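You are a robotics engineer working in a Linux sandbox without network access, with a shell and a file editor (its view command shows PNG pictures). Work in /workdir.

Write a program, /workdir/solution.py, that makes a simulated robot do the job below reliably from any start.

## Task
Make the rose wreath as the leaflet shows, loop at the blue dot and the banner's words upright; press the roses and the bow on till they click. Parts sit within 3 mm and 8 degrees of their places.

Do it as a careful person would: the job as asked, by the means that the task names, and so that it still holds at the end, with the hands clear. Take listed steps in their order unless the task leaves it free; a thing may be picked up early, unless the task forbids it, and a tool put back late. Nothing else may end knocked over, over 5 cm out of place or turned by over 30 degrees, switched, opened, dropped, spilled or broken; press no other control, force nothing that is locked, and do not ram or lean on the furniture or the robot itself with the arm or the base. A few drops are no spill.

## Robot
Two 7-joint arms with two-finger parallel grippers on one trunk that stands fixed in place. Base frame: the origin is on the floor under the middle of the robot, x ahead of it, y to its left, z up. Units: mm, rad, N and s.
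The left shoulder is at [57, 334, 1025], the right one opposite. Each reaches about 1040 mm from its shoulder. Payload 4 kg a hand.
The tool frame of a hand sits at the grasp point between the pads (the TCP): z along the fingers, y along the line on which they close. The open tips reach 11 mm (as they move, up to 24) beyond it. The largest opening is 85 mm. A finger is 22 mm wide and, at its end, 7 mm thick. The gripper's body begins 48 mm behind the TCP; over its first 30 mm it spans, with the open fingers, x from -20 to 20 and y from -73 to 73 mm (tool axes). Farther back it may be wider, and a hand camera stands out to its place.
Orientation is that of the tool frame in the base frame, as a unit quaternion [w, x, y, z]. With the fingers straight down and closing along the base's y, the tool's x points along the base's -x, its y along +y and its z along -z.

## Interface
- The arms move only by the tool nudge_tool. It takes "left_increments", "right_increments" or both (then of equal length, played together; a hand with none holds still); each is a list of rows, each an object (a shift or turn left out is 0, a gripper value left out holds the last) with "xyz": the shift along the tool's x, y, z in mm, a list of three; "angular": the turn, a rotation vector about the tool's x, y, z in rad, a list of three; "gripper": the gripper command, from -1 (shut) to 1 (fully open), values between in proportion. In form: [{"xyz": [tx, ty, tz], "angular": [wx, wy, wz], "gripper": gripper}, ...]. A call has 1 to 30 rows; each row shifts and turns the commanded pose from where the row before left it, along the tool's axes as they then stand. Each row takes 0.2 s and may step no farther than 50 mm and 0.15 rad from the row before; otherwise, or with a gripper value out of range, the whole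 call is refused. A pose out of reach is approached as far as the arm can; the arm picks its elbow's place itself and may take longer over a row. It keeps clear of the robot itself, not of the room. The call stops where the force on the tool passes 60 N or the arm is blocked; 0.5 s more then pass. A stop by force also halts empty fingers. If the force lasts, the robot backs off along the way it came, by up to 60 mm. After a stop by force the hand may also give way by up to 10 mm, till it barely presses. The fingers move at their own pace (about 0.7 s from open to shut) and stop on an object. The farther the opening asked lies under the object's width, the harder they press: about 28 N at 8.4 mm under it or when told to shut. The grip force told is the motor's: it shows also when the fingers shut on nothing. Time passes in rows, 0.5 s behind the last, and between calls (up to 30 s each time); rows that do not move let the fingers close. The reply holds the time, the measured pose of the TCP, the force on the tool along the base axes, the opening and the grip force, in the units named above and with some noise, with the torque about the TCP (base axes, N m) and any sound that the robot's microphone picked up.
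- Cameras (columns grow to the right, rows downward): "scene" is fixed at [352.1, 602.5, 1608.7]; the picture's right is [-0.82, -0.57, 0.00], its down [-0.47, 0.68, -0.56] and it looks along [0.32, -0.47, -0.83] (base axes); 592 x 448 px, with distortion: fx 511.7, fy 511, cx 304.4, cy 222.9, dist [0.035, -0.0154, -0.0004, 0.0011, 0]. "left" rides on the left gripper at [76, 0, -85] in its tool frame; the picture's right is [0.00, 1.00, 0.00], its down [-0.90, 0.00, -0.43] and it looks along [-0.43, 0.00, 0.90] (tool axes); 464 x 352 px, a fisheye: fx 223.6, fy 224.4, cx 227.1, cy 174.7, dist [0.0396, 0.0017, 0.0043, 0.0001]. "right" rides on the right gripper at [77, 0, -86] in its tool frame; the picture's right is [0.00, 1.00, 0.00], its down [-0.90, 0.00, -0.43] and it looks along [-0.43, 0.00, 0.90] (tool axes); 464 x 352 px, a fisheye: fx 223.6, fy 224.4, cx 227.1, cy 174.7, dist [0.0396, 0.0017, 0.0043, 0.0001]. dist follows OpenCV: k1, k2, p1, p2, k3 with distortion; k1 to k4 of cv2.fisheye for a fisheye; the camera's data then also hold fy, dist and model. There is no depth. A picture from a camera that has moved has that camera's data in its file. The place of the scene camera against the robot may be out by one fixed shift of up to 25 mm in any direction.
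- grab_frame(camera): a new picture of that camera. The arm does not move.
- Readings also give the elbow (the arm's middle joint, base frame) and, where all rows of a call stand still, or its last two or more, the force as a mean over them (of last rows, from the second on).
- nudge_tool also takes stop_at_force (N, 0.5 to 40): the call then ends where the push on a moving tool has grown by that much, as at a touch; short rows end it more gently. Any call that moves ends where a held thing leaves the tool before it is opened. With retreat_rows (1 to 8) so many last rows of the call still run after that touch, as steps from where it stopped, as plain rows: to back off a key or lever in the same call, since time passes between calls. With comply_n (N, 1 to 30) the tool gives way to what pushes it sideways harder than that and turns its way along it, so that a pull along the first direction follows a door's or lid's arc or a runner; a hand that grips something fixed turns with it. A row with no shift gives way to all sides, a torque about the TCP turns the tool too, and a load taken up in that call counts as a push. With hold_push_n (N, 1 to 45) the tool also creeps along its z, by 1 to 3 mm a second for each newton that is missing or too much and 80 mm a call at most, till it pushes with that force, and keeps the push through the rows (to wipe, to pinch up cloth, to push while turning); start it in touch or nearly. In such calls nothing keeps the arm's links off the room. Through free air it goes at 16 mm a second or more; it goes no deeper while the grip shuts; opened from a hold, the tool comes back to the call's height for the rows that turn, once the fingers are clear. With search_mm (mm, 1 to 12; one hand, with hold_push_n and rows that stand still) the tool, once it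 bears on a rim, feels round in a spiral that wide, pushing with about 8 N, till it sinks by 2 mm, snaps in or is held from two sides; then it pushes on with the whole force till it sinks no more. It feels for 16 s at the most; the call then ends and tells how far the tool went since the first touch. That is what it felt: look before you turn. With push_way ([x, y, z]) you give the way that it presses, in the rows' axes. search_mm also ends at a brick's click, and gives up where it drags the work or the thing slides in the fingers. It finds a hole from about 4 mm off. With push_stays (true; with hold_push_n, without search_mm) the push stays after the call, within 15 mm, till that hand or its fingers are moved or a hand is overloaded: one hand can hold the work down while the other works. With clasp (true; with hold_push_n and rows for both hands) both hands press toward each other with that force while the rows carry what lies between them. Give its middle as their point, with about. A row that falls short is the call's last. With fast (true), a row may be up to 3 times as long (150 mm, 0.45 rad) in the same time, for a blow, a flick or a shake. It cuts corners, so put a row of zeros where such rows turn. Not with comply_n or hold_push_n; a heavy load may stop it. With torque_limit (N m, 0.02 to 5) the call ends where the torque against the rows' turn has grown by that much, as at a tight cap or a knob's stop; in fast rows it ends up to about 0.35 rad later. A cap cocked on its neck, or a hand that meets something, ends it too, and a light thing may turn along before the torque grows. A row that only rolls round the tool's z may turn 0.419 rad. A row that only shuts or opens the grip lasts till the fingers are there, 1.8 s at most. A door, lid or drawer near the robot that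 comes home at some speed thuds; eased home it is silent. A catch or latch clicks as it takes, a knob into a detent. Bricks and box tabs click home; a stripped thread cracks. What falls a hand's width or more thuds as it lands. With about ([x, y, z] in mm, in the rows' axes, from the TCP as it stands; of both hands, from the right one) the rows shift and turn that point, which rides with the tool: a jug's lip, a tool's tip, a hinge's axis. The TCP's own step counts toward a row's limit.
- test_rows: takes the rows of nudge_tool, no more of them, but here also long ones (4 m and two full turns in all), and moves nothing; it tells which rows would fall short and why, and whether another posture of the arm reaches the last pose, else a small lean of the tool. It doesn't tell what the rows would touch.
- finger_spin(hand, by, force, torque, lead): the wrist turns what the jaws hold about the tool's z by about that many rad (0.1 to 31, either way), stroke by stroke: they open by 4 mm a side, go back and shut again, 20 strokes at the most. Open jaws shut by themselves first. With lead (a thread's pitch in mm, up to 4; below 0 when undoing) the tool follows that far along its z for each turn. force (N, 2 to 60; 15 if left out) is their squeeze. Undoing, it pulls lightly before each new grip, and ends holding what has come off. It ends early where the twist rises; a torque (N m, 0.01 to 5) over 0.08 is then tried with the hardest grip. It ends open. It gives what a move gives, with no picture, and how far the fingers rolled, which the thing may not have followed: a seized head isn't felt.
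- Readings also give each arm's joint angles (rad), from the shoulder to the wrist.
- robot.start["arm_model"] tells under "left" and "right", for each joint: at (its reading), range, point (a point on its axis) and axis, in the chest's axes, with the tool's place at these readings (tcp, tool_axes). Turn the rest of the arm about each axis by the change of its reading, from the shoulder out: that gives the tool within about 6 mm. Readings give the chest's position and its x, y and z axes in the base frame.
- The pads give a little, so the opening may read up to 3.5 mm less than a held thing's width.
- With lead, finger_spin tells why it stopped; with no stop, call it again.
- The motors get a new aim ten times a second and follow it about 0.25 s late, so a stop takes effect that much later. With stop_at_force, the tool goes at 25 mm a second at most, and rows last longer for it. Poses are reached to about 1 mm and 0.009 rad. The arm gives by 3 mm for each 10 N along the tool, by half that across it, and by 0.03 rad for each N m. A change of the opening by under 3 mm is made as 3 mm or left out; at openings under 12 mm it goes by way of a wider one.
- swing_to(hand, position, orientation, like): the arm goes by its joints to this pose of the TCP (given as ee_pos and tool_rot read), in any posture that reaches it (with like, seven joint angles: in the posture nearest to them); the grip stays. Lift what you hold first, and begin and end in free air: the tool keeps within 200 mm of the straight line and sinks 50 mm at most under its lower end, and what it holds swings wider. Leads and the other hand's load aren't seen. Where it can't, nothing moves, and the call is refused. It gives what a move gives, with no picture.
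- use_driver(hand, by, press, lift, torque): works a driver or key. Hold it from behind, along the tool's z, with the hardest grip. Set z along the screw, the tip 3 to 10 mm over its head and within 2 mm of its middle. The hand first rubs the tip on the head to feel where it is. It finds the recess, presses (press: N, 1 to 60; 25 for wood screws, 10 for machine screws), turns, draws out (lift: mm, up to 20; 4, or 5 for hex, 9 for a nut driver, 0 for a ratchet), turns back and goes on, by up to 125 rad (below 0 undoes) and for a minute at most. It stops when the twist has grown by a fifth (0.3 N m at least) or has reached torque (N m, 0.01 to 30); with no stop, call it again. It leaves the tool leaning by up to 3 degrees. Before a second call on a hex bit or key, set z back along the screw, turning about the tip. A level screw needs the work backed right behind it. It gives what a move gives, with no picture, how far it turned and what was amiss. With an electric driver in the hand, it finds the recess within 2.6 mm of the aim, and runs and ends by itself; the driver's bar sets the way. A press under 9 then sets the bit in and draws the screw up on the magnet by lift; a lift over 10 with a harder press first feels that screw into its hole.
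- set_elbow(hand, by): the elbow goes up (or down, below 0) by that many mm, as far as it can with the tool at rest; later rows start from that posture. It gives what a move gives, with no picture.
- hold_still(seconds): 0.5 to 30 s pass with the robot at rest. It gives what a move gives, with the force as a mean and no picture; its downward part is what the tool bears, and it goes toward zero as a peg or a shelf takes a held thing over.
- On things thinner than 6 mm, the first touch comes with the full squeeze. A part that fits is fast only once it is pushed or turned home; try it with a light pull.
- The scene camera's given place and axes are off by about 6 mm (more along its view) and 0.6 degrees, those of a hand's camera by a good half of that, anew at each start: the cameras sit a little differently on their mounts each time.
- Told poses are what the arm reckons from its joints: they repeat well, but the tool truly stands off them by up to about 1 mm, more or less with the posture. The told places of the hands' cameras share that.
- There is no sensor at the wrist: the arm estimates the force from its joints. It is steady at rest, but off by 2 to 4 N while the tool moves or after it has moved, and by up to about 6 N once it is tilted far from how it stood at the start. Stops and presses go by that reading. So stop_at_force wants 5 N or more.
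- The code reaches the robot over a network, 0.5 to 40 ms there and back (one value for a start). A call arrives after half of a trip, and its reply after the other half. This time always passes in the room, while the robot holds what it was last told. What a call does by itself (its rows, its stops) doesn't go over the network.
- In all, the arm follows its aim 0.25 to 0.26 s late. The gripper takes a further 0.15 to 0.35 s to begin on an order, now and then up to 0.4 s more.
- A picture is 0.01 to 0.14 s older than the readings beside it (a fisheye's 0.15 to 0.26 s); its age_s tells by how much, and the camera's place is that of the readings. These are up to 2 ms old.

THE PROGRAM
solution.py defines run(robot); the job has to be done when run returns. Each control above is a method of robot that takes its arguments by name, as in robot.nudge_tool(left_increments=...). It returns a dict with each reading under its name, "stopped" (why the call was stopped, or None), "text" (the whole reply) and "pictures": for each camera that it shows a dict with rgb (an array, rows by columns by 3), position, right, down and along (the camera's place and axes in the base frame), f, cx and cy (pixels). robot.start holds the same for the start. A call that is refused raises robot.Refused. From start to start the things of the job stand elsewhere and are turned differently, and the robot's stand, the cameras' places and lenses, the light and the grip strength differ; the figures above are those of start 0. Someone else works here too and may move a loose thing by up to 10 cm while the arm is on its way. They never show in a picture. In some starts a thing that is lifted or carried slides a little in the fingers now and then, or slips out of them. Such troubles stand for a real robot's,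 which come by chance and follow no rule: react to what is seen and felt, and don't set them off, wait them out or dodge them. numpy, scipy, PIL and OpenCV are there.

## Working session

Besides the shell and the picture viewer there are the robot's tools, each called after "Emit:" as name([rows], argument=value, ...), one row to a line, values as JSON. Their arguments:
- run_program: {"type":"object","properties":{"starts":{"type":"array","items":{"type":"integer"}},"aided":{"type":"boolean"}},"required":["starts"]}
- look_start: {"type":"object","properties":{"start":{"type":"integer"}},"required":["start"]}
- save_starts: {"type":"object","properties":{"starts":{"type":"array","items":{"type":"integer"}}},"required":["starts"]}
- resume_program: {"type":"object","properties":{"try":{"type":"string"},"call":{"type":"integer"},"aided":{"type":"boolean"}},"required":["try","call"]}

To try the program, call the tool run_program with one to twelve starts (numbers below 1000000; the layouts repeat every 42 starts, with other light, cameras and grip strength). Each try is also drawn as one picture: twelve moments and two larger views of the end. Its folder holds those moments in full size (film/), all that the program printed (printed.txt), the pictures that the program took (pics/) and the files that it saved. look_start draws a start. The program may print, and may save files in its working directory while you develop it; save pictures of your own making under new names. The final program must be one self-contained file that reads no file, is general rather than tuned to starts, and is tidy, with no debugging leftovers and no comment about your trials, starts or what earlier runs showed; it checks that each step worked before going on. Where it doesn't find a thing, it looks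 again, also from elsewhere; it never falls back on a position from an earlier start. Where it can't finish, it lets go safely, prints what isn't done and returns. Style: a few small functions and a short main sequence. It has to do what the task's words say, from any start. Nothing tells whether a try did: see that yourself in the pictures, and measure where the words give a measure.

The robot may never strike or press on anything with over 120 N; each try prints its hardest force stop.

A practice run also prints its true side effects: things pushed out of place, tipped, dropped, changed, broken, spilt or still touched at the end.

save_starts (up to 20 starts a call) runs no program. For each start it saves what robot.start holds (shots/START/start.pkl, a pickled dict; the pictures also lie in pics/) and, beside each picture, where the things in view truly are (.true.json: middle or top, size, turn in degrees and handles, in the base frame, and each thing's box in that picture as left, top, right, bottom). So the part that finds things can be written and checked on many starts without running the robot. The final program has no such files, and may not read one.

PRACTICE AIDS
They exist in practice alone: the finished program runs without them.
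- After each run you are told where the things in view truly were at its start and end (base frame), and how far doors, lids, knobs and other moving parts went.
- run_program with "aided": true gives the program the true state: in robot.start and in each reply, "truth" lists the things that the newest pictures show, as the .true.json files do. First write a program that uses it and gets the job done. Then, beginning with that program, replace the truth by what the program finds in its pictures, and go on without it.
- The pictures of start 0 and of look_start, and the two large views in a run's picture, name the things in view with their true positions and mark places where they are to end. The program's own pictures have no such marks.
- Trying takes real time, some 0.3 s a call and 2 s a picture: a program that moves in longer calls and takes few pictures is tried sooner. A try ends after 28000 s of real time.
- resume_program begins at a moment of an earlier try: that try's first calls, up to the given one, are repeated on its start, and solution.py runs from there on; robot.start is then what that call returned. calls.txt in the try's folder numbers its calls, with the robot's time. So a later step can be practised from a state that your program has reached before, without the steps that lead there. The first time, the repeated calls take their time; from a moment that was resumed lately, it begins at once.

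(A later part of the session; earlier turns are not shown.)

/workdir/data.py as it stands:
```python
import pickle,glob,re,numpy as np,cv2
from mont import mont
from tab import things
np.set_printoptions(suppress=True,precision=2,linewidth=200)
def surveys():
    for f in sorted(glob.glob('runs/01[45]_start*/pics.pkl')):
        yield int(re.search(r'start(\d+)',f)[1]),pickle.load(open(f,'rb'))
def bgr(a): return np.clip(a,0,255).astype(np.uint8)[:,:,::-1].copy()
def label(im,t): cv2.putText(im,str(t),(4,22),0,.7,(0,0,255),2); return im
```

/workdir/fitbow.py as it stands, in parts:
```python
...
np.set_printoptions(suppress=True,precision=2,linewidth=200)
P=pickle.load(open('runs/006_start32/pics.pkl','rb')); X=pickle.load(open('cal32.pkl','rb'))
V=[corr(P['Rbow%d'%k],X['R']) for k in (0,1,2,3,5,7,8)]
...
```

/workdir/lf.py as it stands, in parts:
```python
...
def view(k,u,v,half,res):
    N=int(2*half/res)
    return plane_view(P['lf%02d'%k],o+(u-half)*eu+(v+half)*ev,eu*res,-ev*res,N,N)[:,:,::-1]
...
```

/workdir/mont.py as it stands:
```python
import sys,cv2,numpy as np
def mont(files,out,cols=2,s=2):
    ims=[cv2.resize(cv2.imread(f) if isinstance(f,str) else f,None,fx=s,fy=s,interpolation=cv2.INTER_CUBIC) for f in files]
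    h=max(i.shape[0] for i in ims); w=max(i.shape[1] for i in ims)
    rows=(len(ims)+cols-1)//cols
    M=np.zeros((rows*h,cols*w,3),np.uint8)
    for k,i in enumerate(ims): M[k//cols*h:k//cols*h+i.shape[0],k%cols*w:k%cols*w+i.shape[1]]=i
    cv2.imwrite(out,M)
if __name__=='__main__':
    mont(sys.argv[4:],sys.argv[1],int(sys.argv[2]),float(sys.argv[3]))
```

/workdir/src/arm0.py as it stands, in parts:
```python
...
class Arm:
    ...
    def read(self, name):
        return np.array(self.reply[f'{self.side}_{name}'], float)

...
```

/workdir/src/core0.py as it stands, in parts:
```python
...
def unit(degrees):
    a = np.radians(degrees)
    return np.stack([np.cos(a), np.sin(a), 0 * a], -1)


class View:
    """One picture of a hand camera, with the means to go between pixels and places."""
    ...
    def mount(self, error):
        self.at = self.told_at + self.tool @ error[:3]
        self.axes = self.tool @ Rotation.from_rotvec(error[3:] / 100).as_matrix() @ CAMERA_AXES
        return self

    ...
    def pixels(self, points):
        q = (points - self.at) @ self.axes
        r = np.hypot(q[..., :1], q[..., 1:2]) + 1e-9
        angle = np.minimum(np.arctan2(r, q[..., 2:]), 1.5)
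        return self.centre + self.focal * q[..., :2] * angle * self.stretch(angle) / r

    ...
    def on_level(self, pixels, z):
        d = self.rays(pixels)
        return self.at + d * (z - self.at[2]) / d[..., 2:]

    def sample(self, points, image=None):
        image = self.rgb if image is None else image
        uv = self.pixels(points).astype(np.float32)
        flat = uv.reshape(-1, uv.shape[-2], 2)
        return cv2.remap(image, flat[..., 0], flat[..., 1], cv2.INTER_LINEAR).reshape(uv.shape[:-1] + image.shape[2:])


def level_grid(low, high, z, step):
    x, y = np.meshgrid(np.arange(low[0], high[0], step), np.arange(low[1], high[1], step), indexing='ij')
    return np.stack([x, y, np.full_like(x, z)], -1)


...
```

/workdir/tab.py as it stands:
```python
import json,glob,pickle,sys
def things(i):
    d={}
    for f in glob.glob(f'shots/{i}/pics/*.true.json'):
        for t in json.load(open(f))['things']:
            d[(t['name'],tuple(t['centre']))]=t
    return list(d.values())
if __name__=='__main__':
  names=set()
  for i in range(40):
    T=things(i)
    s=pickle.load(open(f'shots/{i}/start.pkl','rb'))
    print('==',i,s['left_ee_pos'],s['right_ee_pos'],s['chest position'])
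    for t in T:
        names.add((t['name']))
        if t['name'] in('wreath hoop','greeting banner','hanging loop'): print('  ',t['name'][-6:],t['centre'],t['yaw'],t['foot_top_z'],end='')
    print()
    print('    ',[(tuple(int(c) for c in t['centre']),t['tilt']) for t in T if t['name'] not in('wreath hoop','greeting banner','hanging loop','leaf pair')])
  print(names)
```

View /workdir/v/a.png

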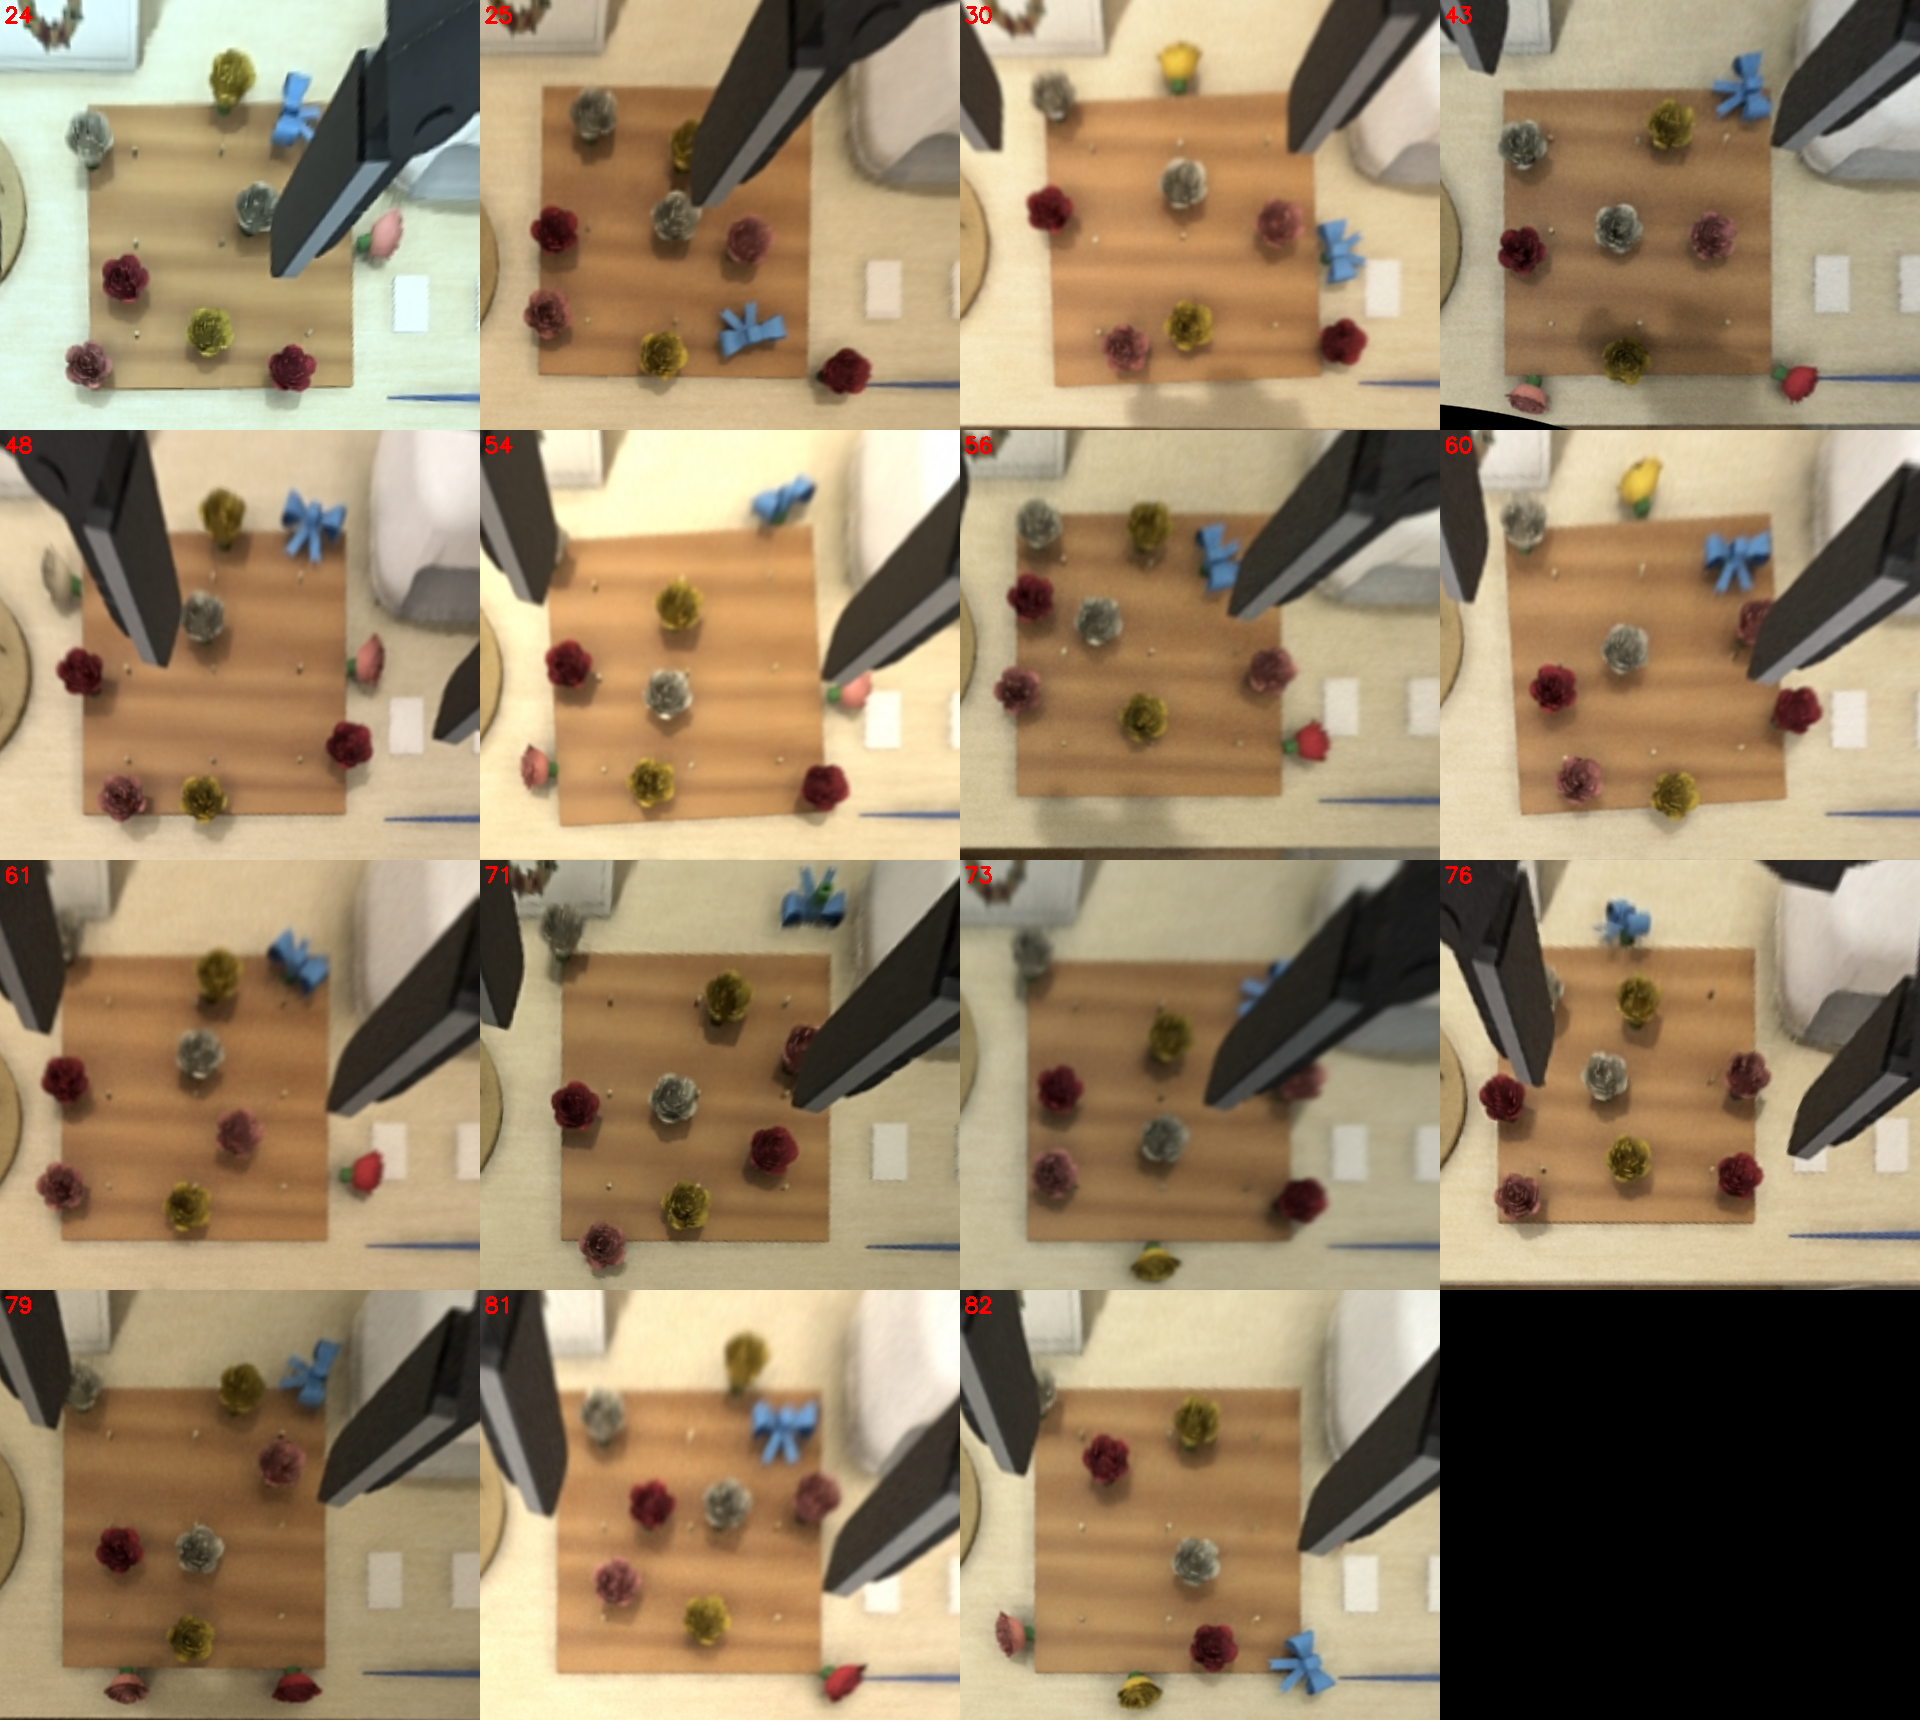

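```bash
cd /workdir; python - <<'E'
exec(open('src/core0.py').read())
from data import *
A=[]
S=dict(surveys())
def crop(v,t,half,n):
    d=t-v.at; d/=np.linalg.norm(d); ex=np.cross(d,[1,0,0]); ex/=np.linalg.norm(ex); ey=np.cross(d,ex)
    u=np.linspace(-half,half,n)
    return bgr(v.sample(t+u[None,:,None]*ex+u[:,None,None]*ey))
for s,(px,py) in {30:(380,250),54:(305,68),71:(335,40),76:(185,60),48:(58,140)}.items():
    H=[t for t in things(s%42) if t['name']=='wreath hoop'][0]['centre']
    lp=[t for t in things(s%42) if t['name']=='hanging loop'][0]['centre']
    g=level_grid((lp[0]-200,H[1]-580),(lp[0]+230,H[1]-100),772,1.)[::-1,::-1]
    v=View(S[s]['Ro']); t=v.on_level(v.pixels(g[py,px]),765); print(s,t)
    for k in ('Ro','Rb0','Rb1','Rb2','Rb3'):
        A.append(label(crop(View(S[s][k]),t,60,360),s))
mont(A,'v/a.png',5,1)
E
```

```text
30 [ 572.83 -504.48  765.  ]
54 [ 809.96 -444.59  765.  ]
71 [ 838.6  -518.21  765.  ]
76 [ 856.99 -295.32  765.  ]
48 [788.53 -88.79 765.  ]
```

View /workdir/v/a.png

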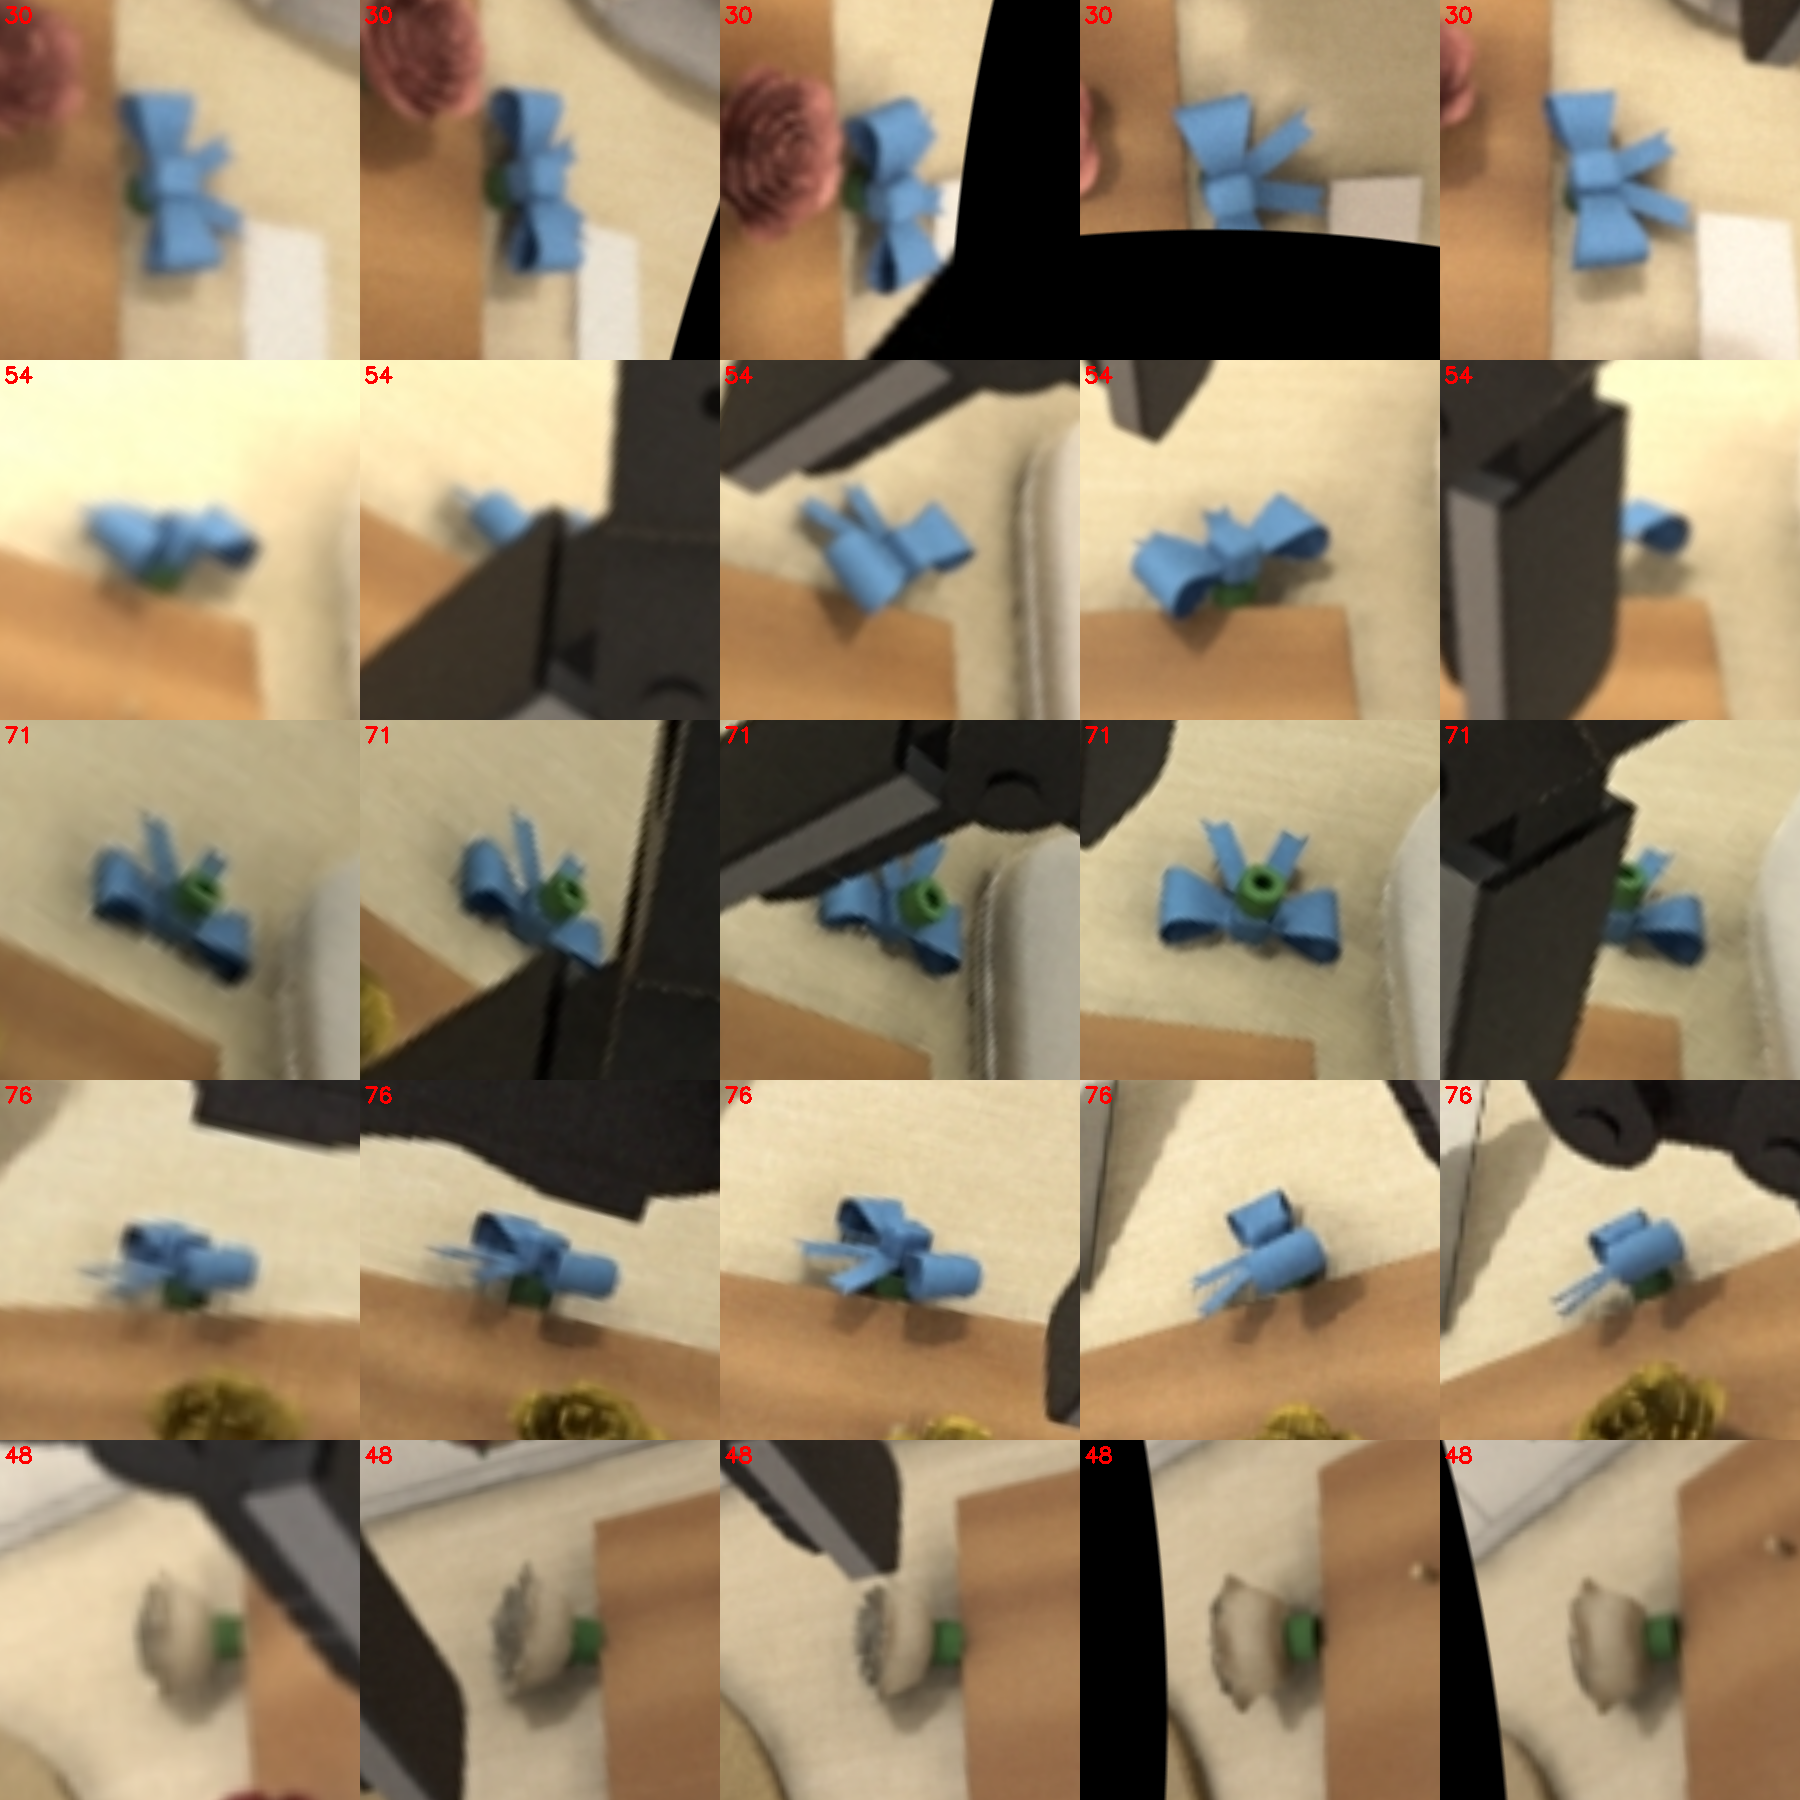

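```bash
cd /workdir; cat > src/hoop0.py <<'E'


def edge_pixels(view, centre, radius, sense, reach, dot=False):
    """Pixels on the edge of a level circle; sense is 1 for the outer edge of a face and -1 for a hole's."""
    out = unit(np.arange(0, 360, 9 if dot else 3))
    steps = np.arange(-reach - 2, reach + 2.1, .25)
    across = np.cross(out, [0, 0, 1])[:, None, None] * np.linspace(-1, 1, 5)[:, None, None] * min(1.5, radius / 15)
    rim = centre + radius * out
    points = rim[:, None, None] + sense * out[:, None, None] * steps[:, None] + across
    colour = view.sample(points).mean(1) + 3
    level = (colour[..., 0] - colour[..., 2]) / colour.sum(-1) if dot else colour[..., 2] / colour[..., 2].mean(1, keepdims=True)
    slope = gaussian_filter1d(level, 2, axis=1, order=1)
    row, peak = np.arange(len(out)), slope[:, 8:-8].argmax(1) + 8
    a, b, c = (slope[row, peak + i] for i in (-1, 0, 1))
    offset = steps[peak] + .25 * np.clip(.5 * (a - c) / (a - 2 * b + c - 1e-9), -1, 1)
    found = rim + sense * out * offset[:, None]
    inside, outside = (np.log(colour[row, peak + i] / colour[row, peak + i, 1:2]) for i in (-8, 8))
    good = (b > .01) & view.clear(found)
    if dot:
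        good &= (inside[:, 2] > inside[:, 0]) & (outside[:, 0] > outside[:, 2])
    else:
        good &= (sense * ((view.at - rim) * out).sum(1) < 0) & (inside[:, 0] > 0) & (inside[:, 0] < .4) & (outside[:, 2] > inside[:, 2] + .1)
    return view.pixels(found[good])
E
python - <<'E'
s=open('/workdir/src/core0.py').read()
s=s.replace("""    def sample(self""","""    def clear(self, points):
        u, v = np.moveaxis(self.pixels(points), -1, 0)
        return (u>5)&(u<458)&(v>4)&(v<300)&(np.hypot(u-227,v-175)<235)&((v<195)|(abs(u-227)<55)|(abs(u-227)>110+1.3*(v-195)))

    def sample(self""")
open('/workdir/src/core0.py','w').write(s)
E
cat > t2.py <<'E'
exec(open('src/core0.py').read()+open('src/hoop0.py').read())
from data import *
import time
out={}
for s,P in surveys():
  h=[t for t in things(s%42) if t['name']=='wreath hoop'][0]
  for n in 'LR':
    V=[View(P[n+'h%d'%i]) for i in range(10)]
    x=np.r_[np.zeros(6),h['centre'][:2],h['yaw']+90,115,69,92,11,760]
    t0=time.time()
    for reach in (9,3,1.5):
        C=np.r_[x[6:8],x[13]]
        E=[(edge_pixels(v.mount(x[:6]),C,x[9],1,reach),edge_pixels(v,C,x[10],-1,reach),edge_pixels(v,C+x[11]*unit(x[8]),x[12],1,min(reach,5),True)) for v in V]
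        def res(x,per=False):
            C=np.r_[x[6:8],x[13]]; o=[]
            for v,e in zip(V,E):
                v.mount(x[:6])
                o.append(np.concatenate([np.linalg.norm(v.on_level(p,x[13])-c,axis=1)-r for p,c,r in zip(e,(C,C,C+x[11]*unit(x[8])),(x[9],x[10],x[12]))]))
            return o if per else np.concatenate(o+[[(x[13]-760)*0]])
        x=least_squares(res,x,loss='soft_l1',f_scale=.3).x
    r=res(x,True)
    g=np.r_[x[6:8],760]+105*unit(np.arange(360.))[None]; hc=np.median(np.concatenate([v.sample(g)[0][v.clear(g)[0]] for v in V]),0)
    g=np.r_[x[6:8],750]+45*unit(np.arange(360.))[None]; tc=np.median(np.concatenate([v.sample(g)[0][v.clear(g)[0]] for v in V]),0)
    out[s,n]=(x,hc)
    print(s,n,x[:6],x[6:9]-[*h['centre'][:2],h['yaw']+90],x[9:],'res %.2f'%np.median(abs(np.concatenate(r))),np.sum([[len(p) for p in e] for e in E],0),np.log(hc/hc[1])[::2],np.log(tc/hc/tc[1]*hc[1])[::2],int(hc[1]),int(tc[1]))
pickle.dump(out,open('cal.pkl','wb'))
E
python t2.py
```

```text
24 L [-1.11  1.99 -6.    0.73 -0.05 -0.24] [1.02 0.07 0.34] [115.96  70.26  94.82  11.79 758.05] res 0.31 [646 183 140] [ 0.17 -0.38] [-0.09  0.22] 163 230
24 R [-1.41  2.49 -0.22 -0.46  0.09  0.88] [ 0.97 -0.44 -0.48] [114.71  69.9   93.24  11.84 758.1 ] res 0.44 [135  84 273] [-0.   -0.29] [-0.09  0.21] 171 244
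25 L [-2.16 -0.16  4.78 -0.56 -0.65  0.93] [ 0.22 -0.47 -0.07] [115.78  69.16  94.09  11.84 757.95] res 0.38 [879 109 355] [ 0.22 -0.47] [-0.08  0.21] 140 206
25 R [-2.34  0.63  3.77  0.06 -0.21  0.79] [-0.3   0.33 -0.07] [114.76  69.72  93.61  11.76 759.11] res 0.31 [884  26 324] [ 0.21 -0.47] [-0.08  0.23] 124 186
30 L [ 3.48 -2.49  0.59 -0.97 -1.32 -0.88] [-0.82 -1.18 -0.1 ] [115.24  68.18  93.88  11.75 757.59] res 0.30 [897  18 322] [ 0.19 -0.41] [-0.11  0.21] 152 215
30 R [ 0.89 -0.52  2.86 -0.87 -0.76 -0.69] [ 0.13 -0.68 -0.37] [115.5   70.36  94.14  11.78 757.22] res 0.27 [868  26 315] [ 0.19 -0.42] [-0.12  0.23] 157 224
43 L [ 1.69 -1.04 -0.56 -0.92 -1.2  -0.28] [ 0.45  0.46 -0.46] [115.19  69.9   93.89  11.87 758.75] res 0.33 [891  17 326] [ 0.15 -0.38] [-0.09  0.21] 108 164
43 R [-0.39  0.64  3.82 -0.21 -0.56  2.43] [ 0.02 -0.56 -1.24] [114.74  69.58  93.46  11.79 758.1 ] res 0.36 [857  33 322] [ 0.13 -0.36] [-0.08  0.2 ] 126 191
48 L [ 0.96  0.82  1.91 -0.04  0.14  0.53] [-0.05 -0.1  -0.23] [116.35  70.75  94.89  11.91 757.78] res 0.34 [883  35 329] [ 0.13 -0.37] [-0.08  0.2 ] 134 198
48 R [-1.99  0.22 -2.22 -0.11 -0.08  0.43] [0.46 0.14 0.25] [117.06  71.03  95.66  11.91 756.04] res 0.30 [794 122 299] [ 0.18 -0.39] [-0.08  0.21] 121 186
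54 L [-0.91 -3.55  0.42 -0.45 -0.45  0.47] [ 0.31  0.13 -1.13] [116.59  71.95  94.93  11.92 758.24] res 0.29 [864  29 318] [ 0.21 -0.44] [-0.09  0.21] 140 206
54 R [-1.77 -1.08  4.3  -0.74 -0.22 -1.14] [0.82 1.13 0.2 ] [115.88  70.    94.44  11.86 755.64] res 0.28 [849  34 312] [ 0.18 -0.43] [-0.09  0.21] 154 222
56 L [ 2.47 -0.62 -7.98 -0.45 -0.93  0.22] [ 0.94 -0.42 -0.55] [116.42  69.82  94.73  11.91 759.44] res 0.34 [888  33 326] [ 0.18 -0.39] [-0.09  0.21] 110 168
56 R [ 0.18 -2.86  2.22 -0.07 -0.8  -1.77] [-0.37 -0.3   0.99] [115.03  69.77  93.88  11.77 757.04] res 0.40 [849  30 311] [ 0.15 -0.42] [-0.08  0.21] 136 199
60 L [ 1.99  1.83  3.24  0.01 -0.28  0.28] [ 0.4  -0.48 -0.28] [115.12  69.48  94.21  11.72 755.49] res 0.47 [791  96 322] [ 0.14 -0.36] [-0.08  0.18] 155 230
60 R [ 1.75  1.66  0.18 -0.64 -0.81 -1.49] [-0.28 -0.07  0.92] [116.01  71.71  94.45  11.9  758.19] res 0.33 [859  28 322] [ 0.16 -0.38] [-0.09  0.2 ] 144 209
61 L [ 0.85 -3.33  3.61 -0.11 -0.97  1.04] [-1.14 -0.39 -0.76] [114.87  69.55  93.67  11.72 757.44] res 0.36 [870  28 326] [ 0.13 -0.42] [-0.08  0.22] 111 166
61 R [-2.54 -0.89  3.7  -0.29 -0.09  0.82] [ 0.3  -0.29 -0.95] [115.41  70.21  94.16  11.77 756.35] res 0.31 [857  32 323] [ 0.2  -0.45] [-0.08  0.22] 120 181
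71 L [-0.69 -4.07 -1.45 -0.87 -1.02 -1.11] [ 0.28 -0.52  0.53] [115.11  69.26  94.    11.72 757.22] res 0.36 [881  67 312] [ 0.19 -0.48] [-0.08  0.23] 121 181
71 R [-1.36  1.85  3.14  0.04 -0.29 -1.42] [ 0.09 -1.33  0.97] [115.97  71.34  94.4   11.87 758.72] res 0.43 [869  34 310] [ 0.15 -0.45] [-0.08  0.22] 130 195
73 L [ 0.13 -1.82 -5.96  0.01  0.25 -0.38] [ 0.26 -1.04 -0.36] [117.1   70.75  95.79  11.77 755.17] res 0.36 [725 212 280] [ 0.13 -0.42] [-0.07  0.2 ] 127 191
73 R [ 1.72  0.21  0.32 -0.63 -1.36 -0.7 ] [-0.53  0.46  0.22] [115.3   71.33  94.52  11.77 759.27] res 0.27 [747  33 353] [ 0.12 -0.38] [-0.07  0.16] 132 152
76 L [-5.25  0.3   5.78  0.27 -0.64 -1.16] [-0.75  0.3  -0.25] [116.42  70.31  95.15  11.84 756.32] res 0.37 [793  72 307] [ 0.13 -0.35] [-0.11  0.23] 171 240
76 R [ 3.86  1.81 -8.42  0.78 -0.78  1.11] [ 0.24  0.33 -0.66] [116.35  70.38  94.78  11.85 756.44] res 0.33 [905  84 325] [ 0.16 -0.4 ] [-0.09  0.21] 145 214
79 L [-2.11 -4.    0.7  -0.9  -0.    0.78] [ 0.14 -0.33 -0.32] [114.84  68.75  93.55  11.74 758.27] res 0.33 [875  21 312] [ 0.21 -0.48] [-0.09  0.21] 110 163
79 R [-2.05 -0.39 -1.44 -0.47 -0.8  -0.12] [-0.68 -0.74  0.29] [115.09  70.13  93.72  11.73 757.13] res 0.30 [893  32 313] [ 0.19 -0.48] [-0.09  0.22] 112 165
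81 L [ 2.72  3.23 -2.92  0.11 -0.43  0.  ] [ 0.3   0.14 -0.45] [116.02  70.73  94.78  11.7  755.93] res 0.35 [789 134 297] [ 0.2 -0.4] [-0.08  0.19] 153 223
81 R [ 0.39  1.05  2.49 -0.28 -0.48 -0.02] [-1.02 -0.35  0.04] [115.41  69.59  94.27  11.68 755.59] res 0.31 [815  85 310] [ 0.17 -0.41] [-0.08  0.2 ] 150 223
82 L [ 2.83  3.65 -2.33 -0.41 -0.39 -0.38] [ 0.57 -0.58 -0.29] [117.28  71.4   95.58  11.93 759.55] res 0.42 [848  50 324] [ 0.14 -0.4 ] [-0.08  0.21] 117 175
82 R [-2.73 -2.75  0.35 -0.62 -0.94 -2.45] [0.13 0.75 1.6 ] [115.95  70.45  94.29  11.92 759.14] res 0.34 [853  32 311] [ 0.14 -0.41] [-0.08  0.21] 130 197
```

```bash
cd /workdir; cat > t2.py <<'E'
exec(open('src/core0.py').read()+open('src/hoop0.py').read())
from data import *
import time
out={}
for s,P in surveys():
  if s in (24,30,25,73): continue
  h=[t for t in things(s%42) if t['name']=='wreath hoop'][0]
  for n in 'LR':
    V=[View(P[n+'h%d'%i]) for i in range(10)]
    x=np.r_[np.zeros(6),h['centre'][:2],h['yaw']+90,115,69,92,11,0,0,0,0]
    f0=V[0].focal.copy(); c0=V[0].centre.copy(); d0=V[0].dist.copy()
    def mount(v,x): v.mount(x[:6]); v.focal=f0*(1+x[13]/100); v.centre=c0+x[14:16]; v.dist=d0+[x[16]/100,0,0,0]; return v
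    for reach in (9,3,1.5):
        C=np.r_[x[6:8],760]
        E=[(edge_pixels(mount(v,x),C,x[9],1,reach),edge_pixels(v,C,x[10],-1,reach),edge_pixels(v,C+x[11]*unit(x[8]),x[12],1,min(reach,5),True)) for v in V]
        def res(x,per=False):
            C=np.r_[x[6:8],760]; o=[]
            for v,e in zip(V,E):
                mount(v,x)
                o.append(np.concatenate([np.linalg.norm(v.on_level(p,760)-c,axis=1)-r for p,c,r in zip(e,(C,C,C+x[11]*unit(x[8])),(x[9],x[10],x[12]))]))
            return o if per else np.concatenate(o+[x[13:]*.1,x[3:6]*.3])
        x=least_squares(res,x,loss='soft_l1',f_scale=.3).x
    r=res(x,True)
    print(s,n,x[:6],x[6:9]-[*h['centre'][:2],h['yaw']+90],x[9:13],x[13:],'res %.2f'%np.median(abs(np.concatenate(r))))
E
python t2.py
```

```text
43 L [ 0.95 -1.72  0.5   0.71 -0.88  0.76] [ 0.54  0.5  -0.7 ] [116.99  70.85  95.08  12.07] [-1.95 -4.64 -1.86 -0.84] res 0.32
43 R [ 0.16 -0.11  3.68  1.87  2.16  4.11] [ 0.06 -0.54 -1.79] [117.3   71.7   95.35  12.11] [-2.24 -6.04 -7.98 -0.01] res 0.36
48 L [0.27 0.52 0.72 0.92 0.86 1.34] [ 0.06 -0.08 -0.47] [117.29  72.23  95.59  12.02] [-1.3  -2.77 -1.65  0.38] res 0.33
48 R [-4.84 -0.04 -5.19 -0.14 -3.16  0.21] [-0.34 -0.27  0.32] [115.66  70.12  94.52  11.74] [-0.01 -0.05  9.14 -0.2 ] res 0.36
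54 L [-1.88 -3.7   0.25 -0.28 -0.91  0.99] [ 0.4   0.04 -1.32] [117.22  72.59  95.25  12.03] [-0.98 -0.69  0.87 -0.72] res 0.28
54 R [-3.67 -1.91  5.23  0.96  1.38  0.27] [ 1.38  0.99 -0.3 ] [121.79  73.94  98.7   12.56] [-5.99 -4.85 -6.21 -0.54] res 0.31
56 L [ 1.02 -1.33 -9.03  1.37 -3.75  1.39] [ 0.8  -0.45 -0.83] [116.13  69.38  94.53  11.87] [-0.03 -5.18  7.68 -0.17] res 0.32
56 R [-0.11 -3.59  2.66  1.57  1.93 -0.02] [ 0.07 -0.45  0.31] [119.27  72.89  96.88  12.25] [-4.18 -4.67 -8.52  0.09] res 0.43
60 L [ 2.75  0.84 -2.11  1.36 -0.65  1.43] [-0.62 -0.25 -0.63] [113.15  69.13  92.73  11.5 ] [ 1.72 -4.49  1.16  0.52] res 0.45
60 R [ 0.54  1.31  1.06  0.31 -0.82 -0.66] [-0.02  0.02  0.59] [118.57  73.32  96.2   12.22] [-2.71 -2.81 -1.16 -0.79] res 0.33
61 L [-0.87 -3.46  3.96  0.14 -0.99  0.87] [-0.93 -0.54 -0.56] [117.54  71.43  95.55  12.03] [-3.24 -0.55 -0.73 -0.22] res 0.34
61 R [-4.61 -1.53  5.25  0.77  0.64  1.09] [ 0.66 -0.44 -0.89] [121.    73.42  98.13  12.43] [-5.81 -2.88 -4.17 -0.7 ] res 0.32
71 L [-1.65 -4.18 -2.38 -0.15 -0.37 -0.89] [ 0.38 -0.57  0.59] [115.71  69.95  94.35  11.8 ] [-1.16 -1.83 -1.6  -0.26] res 0.38
71 R [-2.95  1.42  3.83  1.35 -1.62 -0.73] [ 0.4  -1.51  0.76] [118.64  72.84  96.46  12.18] [-3.06 -3.6   2.32  0.03] res 0.43
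76 L [-7.11  0.64  3.79  0.07 -1.99 -1.12] [-0.71  0.25 -0.27] [116.58  70.92  95.14  11.85] [-1.11  0.69  3.77 -0.17] res 0.38
76 R [ 2.4   1.7  -8.94  0.56 -0.77  0.8 ] [ 0.43  0.49 -0.62] [117.04  71.04  95.12  11.98] [-1.55  0.59 -0.34 -0.88] res 0.36
79 L [-3.55 -4.32  0.87  0.12 -0.74  1.57] [ 0.25 -0.57 -0.53] [117.17  70.6   95.29  12.  ] [-2.76 -2.75  1.14  0.09] res 0.32
79 R [-3.67 -0.68 -0.85  0.52 -0.26  0.67] [-0.46 -1.19  0.08] [118.75  72.31  96.25  12.18] [-3.89 -2.72 -2.83 -0.57] res 0.32
81 L [ 1.27  3.06 -6.63 -0.07 -2.26  0.16] [-0.76  0.48 -0.57] [114.58  70.01  93.68  11.52] [0.31 0.21 5.44 0.46] res 0.37
81 R [-0.82  0.77 -0.15  0.24 -1.57  0.2 ] [-1.27 -0.44 -0.  ] [114.5   69.39  93.35  11.61] [-0.18 -1.5   2.98 -0.35] res 0.34
82 L [ 2.49  3.5  -3.38 -0.2  -1.56 -0.19] [ 0.38 -0.57 -0.34] [116.72  70.99  95.15  11.89] [ 0.57 -0.65  3.25 -0.2 ] res 0.43
82 R [-4.19 -3.74  0.07  1.69 -2.22 -0.61] [0.27 0.73 1.01] [116.88  71.06  95.02  12.04] [-1.33 -6.76  3.4   0.16] res 0.33
```

```bash
cd /workdir; cat > t3.py <<'E'
exec(open('src/core0.py').read()+open('src/hoop0.py').read())
from data import *
cal=pickle.load(open('cal.pkl','rb'))
S=dict(surveys())
im=np.full((900,1500,3),255,np.uint8)
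for j,(s,n) in enumerate([(43,'L'),(54,'R'),(82,'L')]):
    x=cal[s,n][0]; P=S[s]; print(s,n)
    for i in range(10):
        v=View(P[n+'h%d'%i]).mount(x[:6]); C=np.r_[x[6:8],x[13]]
        e=edge_pixels(v,C,x[9],1,2); d=edge_pixels(v,C+x[11]*unit(x[8]),x[12],1,2,True)
        p=v.on_level(e,x[13])-C
        f=least_squares(lambda q:np.linalg.norm(p[:,:2]-q[:2],axis=1)-q[2],[0,0,115],loss='soft_l1',f_scale=.2)
        q=v.on_level(d,x[13])-C-x[11]*unit(x[8])
        g=least_squares(lambda r:np.linalg.norm(q[:,:2]-r[:2],axis=1)-r[2],[0,0,11],loss='soft_l1',f_scale=.2) if len(q)>5 else f
        print('  ',i,f.x,'%.2f'%np.median(abs(f.fun)),len(p),'dot',g.x,'%.2f'%np.median(abs(g.fun)),len(q),(v.at-C).round(0))
        a=np.degrees(np.arctan2(p[:,1],p[:,0]))%360
        for aa,r in zip(a,f.fun): cv2.circle(im,(int(aa*4),int(150+300*j-r*150)),2,[(255,0,0),(0,150,0),(0,0,255)][i%3],-1)
cv2.imwrite('v/a.png',im)
E
python t3.py
```

```text
43 L
   0 [ -0.59   0.04 115.38] 0.18 62 dot [ 0.67 -0.39 11.75] 0.12 36 [-101.   50.  155.]
   1 [  0.41   0.52 115.29] 0.23 110 dot [ 0.47  0.48 11.96] 0.11 36 [-39.  18. 227.]
   2 [  0.02   0.39 114.78] 0.13 73 dot [-0.16  0.45 11.97] 0.05 14 [-29.  12. 158.]
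   3 [  0.14  -0.06 114.92] 0.17 72 dot [ 0.14 -0.62 11.83] 0.05 29 [-16. -28. 158.]
   4 [ -0.    -0.72 115.41] 0.24 108 dot [ 0.07 -0.56 11.76] 0.10 36 [-22. -38. 227.]
   5 [  0.08  -0.07 115.35] 0.17 106 dot [-0.52  0.28 11.81] 0.09 40 [ 34. -19. 227.]
   6 [ -0.28   0.16 115.27] 0.19 109 dot [ 0.09  0.06 11.78] 0.10 36 [-34.  17. 208.]
   7 [ -0.04  -0.36 115.44] 0.12 72 dot [ 0.02  0.11 11.89] 0.05 23 [ 23. -14. 158.]
   8 [ -0.08  -0.6  115.35] 0.13 73 dot [ 0.12 -0.11 12.  ] 0.05 36 [ 13.  24. 158.]
   9 [ -0.21   0.35 115.02] 0.19 107 dot [-0.77  0.26 11.93] 0.11 40 [ 19.  34. 228.]
54 R
   0 [  0.78  -0.29 116.02] 0.20 53 dot [ 2.38 -0.24 11.63] 0.13 35 [-107.  -31.  154.]
   1 [ -0.16   0.02 115.7 ] 0.13 110 dot [-0.17 -0.05 11.75] 0.11 35 [-43. -11. 224.]
   2 [ -0.62   0.02 115.56] 0.13 71 dot [-0.46 -0.51 11.88] 0.05 36 [-31.  -8. 155.]
   3 [  0.08   0.18 116.38] 0.09 71 dot [ 0.62  0.1  12.04] 0.07 35 [-16.  25. 156.]
   4 [  0.06   0.36 115.96] 0.19 106 dot [-0.12 -0.01 11.86] 0.11 35 [-20.  37. 224.]
   5 [  0.22  -0.08 115.94] 0.16 100 dot [-0.38 -0.19 11.86] 0.04 31 [ 28.  12. 225.]
   6 [ -0.5    0.08 115.95] 0.11 96 dot [-0.08  0.33 11.77] 0.05 35 [-43.  -9. 204.]
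   7 [  0.17  -0.24 115.77] 0.09 71 dot [  0.17  -0.24 115.77] 0.09 0 [ 17.  10. 155.]
   8 [ -0.28   0.1  115.7 ] 0.16 71 dot [-0.31 -0.1  11.95] 0.04 35 [  4. -22. 154.]
   9 [  0.34   0.38 116.18] 0.25 102 dot [ 0.25  0.29 11.85] 0.08 36 [  8. -34. 224.]
82 L
   0 [ -0.67   0.48 117.43] 0.19 56 dot [ 0.93  0.1  11.72] 0.11 35 [-110.   40.  156.]
   1 [ -2.37   0.56 116.5 ] 0.16 73 dot [-2.57  0.08 11.69] 0.13 33 [-93.  43. 228.]
   2 [ -0.08   0.25 117.39] 0.38 74 dot [ 0.55 -0.14 11.91] 0.11 36 [-80.  38. 158.]
   3 [ -0.43  -0.01 116.44] 0.15 73 dot [-0.91 -0.01 12.03] 0.09 36 [-21. -30. 159.]
   4 [  0.61  -0.49 117.18] 0.20 110 dot [ 0.47 -0.02 11.91] 0.12 36 [-38. -36. 229.]
   5 [  0.02   0.21 117.07] 0.21 105 dot [-0.84  0.54 12.04] 0.09 40 [ 31. -22. 228.]
   6 [ -0.37  -0.31 117.36] 0.24 106 dot [-0.   -0.24 11.94] 0.05 36 [-40.   5. 209.]
   7 [  0.17   0.3  117.57] 0.15 72 dot [  0.17   0.3  117.57] 0.15 0 [ 21. -17. 159.]
   8 [ -0.36  -0.04 117.23] 0.11 73 dot [-0.22  0.28 12.14] 0.06 36 [  1.  27. 159.]
   9 [  0.47  -0.3  117.58] 0.19 103 dot [ 0.51 -0.36 12.08] 0.08 36 [ -4.  46. 228.]
```

```bash
cd /workdir; cat > t4.py <<'E'
exec(open('src/core0.py').read()+open('src/hoop0.py').read())
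from data import *
P=pickle.load(open('runs/006_start32/pics.pkl','rb'))
def calib(V,H,yaw,free):
    x=np.r_[np.zeros(6),H,yaw,114,69,92,11,760]
    for reach in (9,3,1.5):
        C=np.r_[x[6:8],x[13]]
        E=[(edge_pixels(v.mount(x[:6]),C,x[9],1,reach),edge_pixels(v,C,x[10],-1,reach),edge_pixels(v,C+x[11]*unit(x[8]),x[12],1,min(reach,5),True)) for v in V]
        def res(x):
            C=np.r_[x[6:8],x[13]]; o=[]
            for v,e in zip(V,E):
                v.mount(x[:6])
                o.append(np.concatenate([np.linalg.norm(v.on_level(p,x[13])-c,axis=1)-r for p,c,r in zip(e,(C,C,C+x[11]*unit(x[8])),(x[9],x[10],x[12]))]))
            return np.concatenate(o+[[(x[13]-760)*(100 if 'z' not in free else 0),(x[9]-114)*(100 if 'r' not in free else 0)]])
        x=least_squares(res,x,loss='soft_l1',f_scale=.3).x
    print(free,x,'%.3f'%np.median(abs(res(x))))
    return x
for n in 'RL':
    V=[View(c) for k,c in P.items() if k.startswith(n+'h')]
    for free in ('zr','r',''): x=calib(V,[525,8],1,free)
A=[]
for k in (0,1,2,4,5,7):
  for key in ('Lh03','Lh07','Lh12','Lh15','Lh18','Lh20'):
    v=View(P[key]).mount(x[:6]); t=np.r_[x[6:8],770]+92*unit(x[8]+40*k)
    d=t-v.at; D=np.linalg.norm(d); d/=D; ex=np.cross(d,[0,0,1]); ex/=np.linalg.norm(ex); ey=np.cross(d,ex)
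    u=np.linspace(-18,18,300); im=bgr(v.sample(t+u[None,:,None]*ex+u[:,None,None]*ey))
    for z,r in ((780.5,2.3),(760,3) if k in(0,2,7) else (763,8)):
        q=(np.r_[t[:2],z]+r*unit(np.arange(0,360,30.))-v.at)@np.array([ex,ey,d]).T
        for p in (q[:,:2]/q[:,2:]*D+18)/36*299: cv2.circle(im,tuple(np.round(p).astype(int)),1,(0,0,255),-1)
    A.append(label(im,k))
mont(A,'v/a.png',6,1)
E
python t4.py
```

```text
zr [ -2.2    2.46   3.23   0.31  -0.28  -0.41 524.9    8.38   1.86 114.12  67.26  93.11  11.62 756.98] 0.207
r [ -2.63   2.85  -3.01   0.43  -0.15  -0.83 524.83   8.41   2.19 115.97  68.66  94.61  11.8  760.  ] 0.212
 [ -2.53   3.36   0.49   0.67  -0.28  -0.74 524.9    8.37   2.14 114.    67.81  92.89  11.63 760.  ] 0.220
zr [  3.74   4.91  -2.67  -0.27  -0.16  -0.54 525.68   7.2    1.13 114.69  68.92  93.14  11.77 758.97] 0.245
r [  4.34   4.96  -4.53  -0.27  -0.36  -0.5  525.71   7.18   1.16 115.21  69.68  93.58  11.83 760.  ] 0.252
 [  4.15   4.99  -2.5   -0.25  -0.43  -0.48 525.81   7.2    1.17 114.    69.13  92.6   11.71 760.  ] 0.268
```

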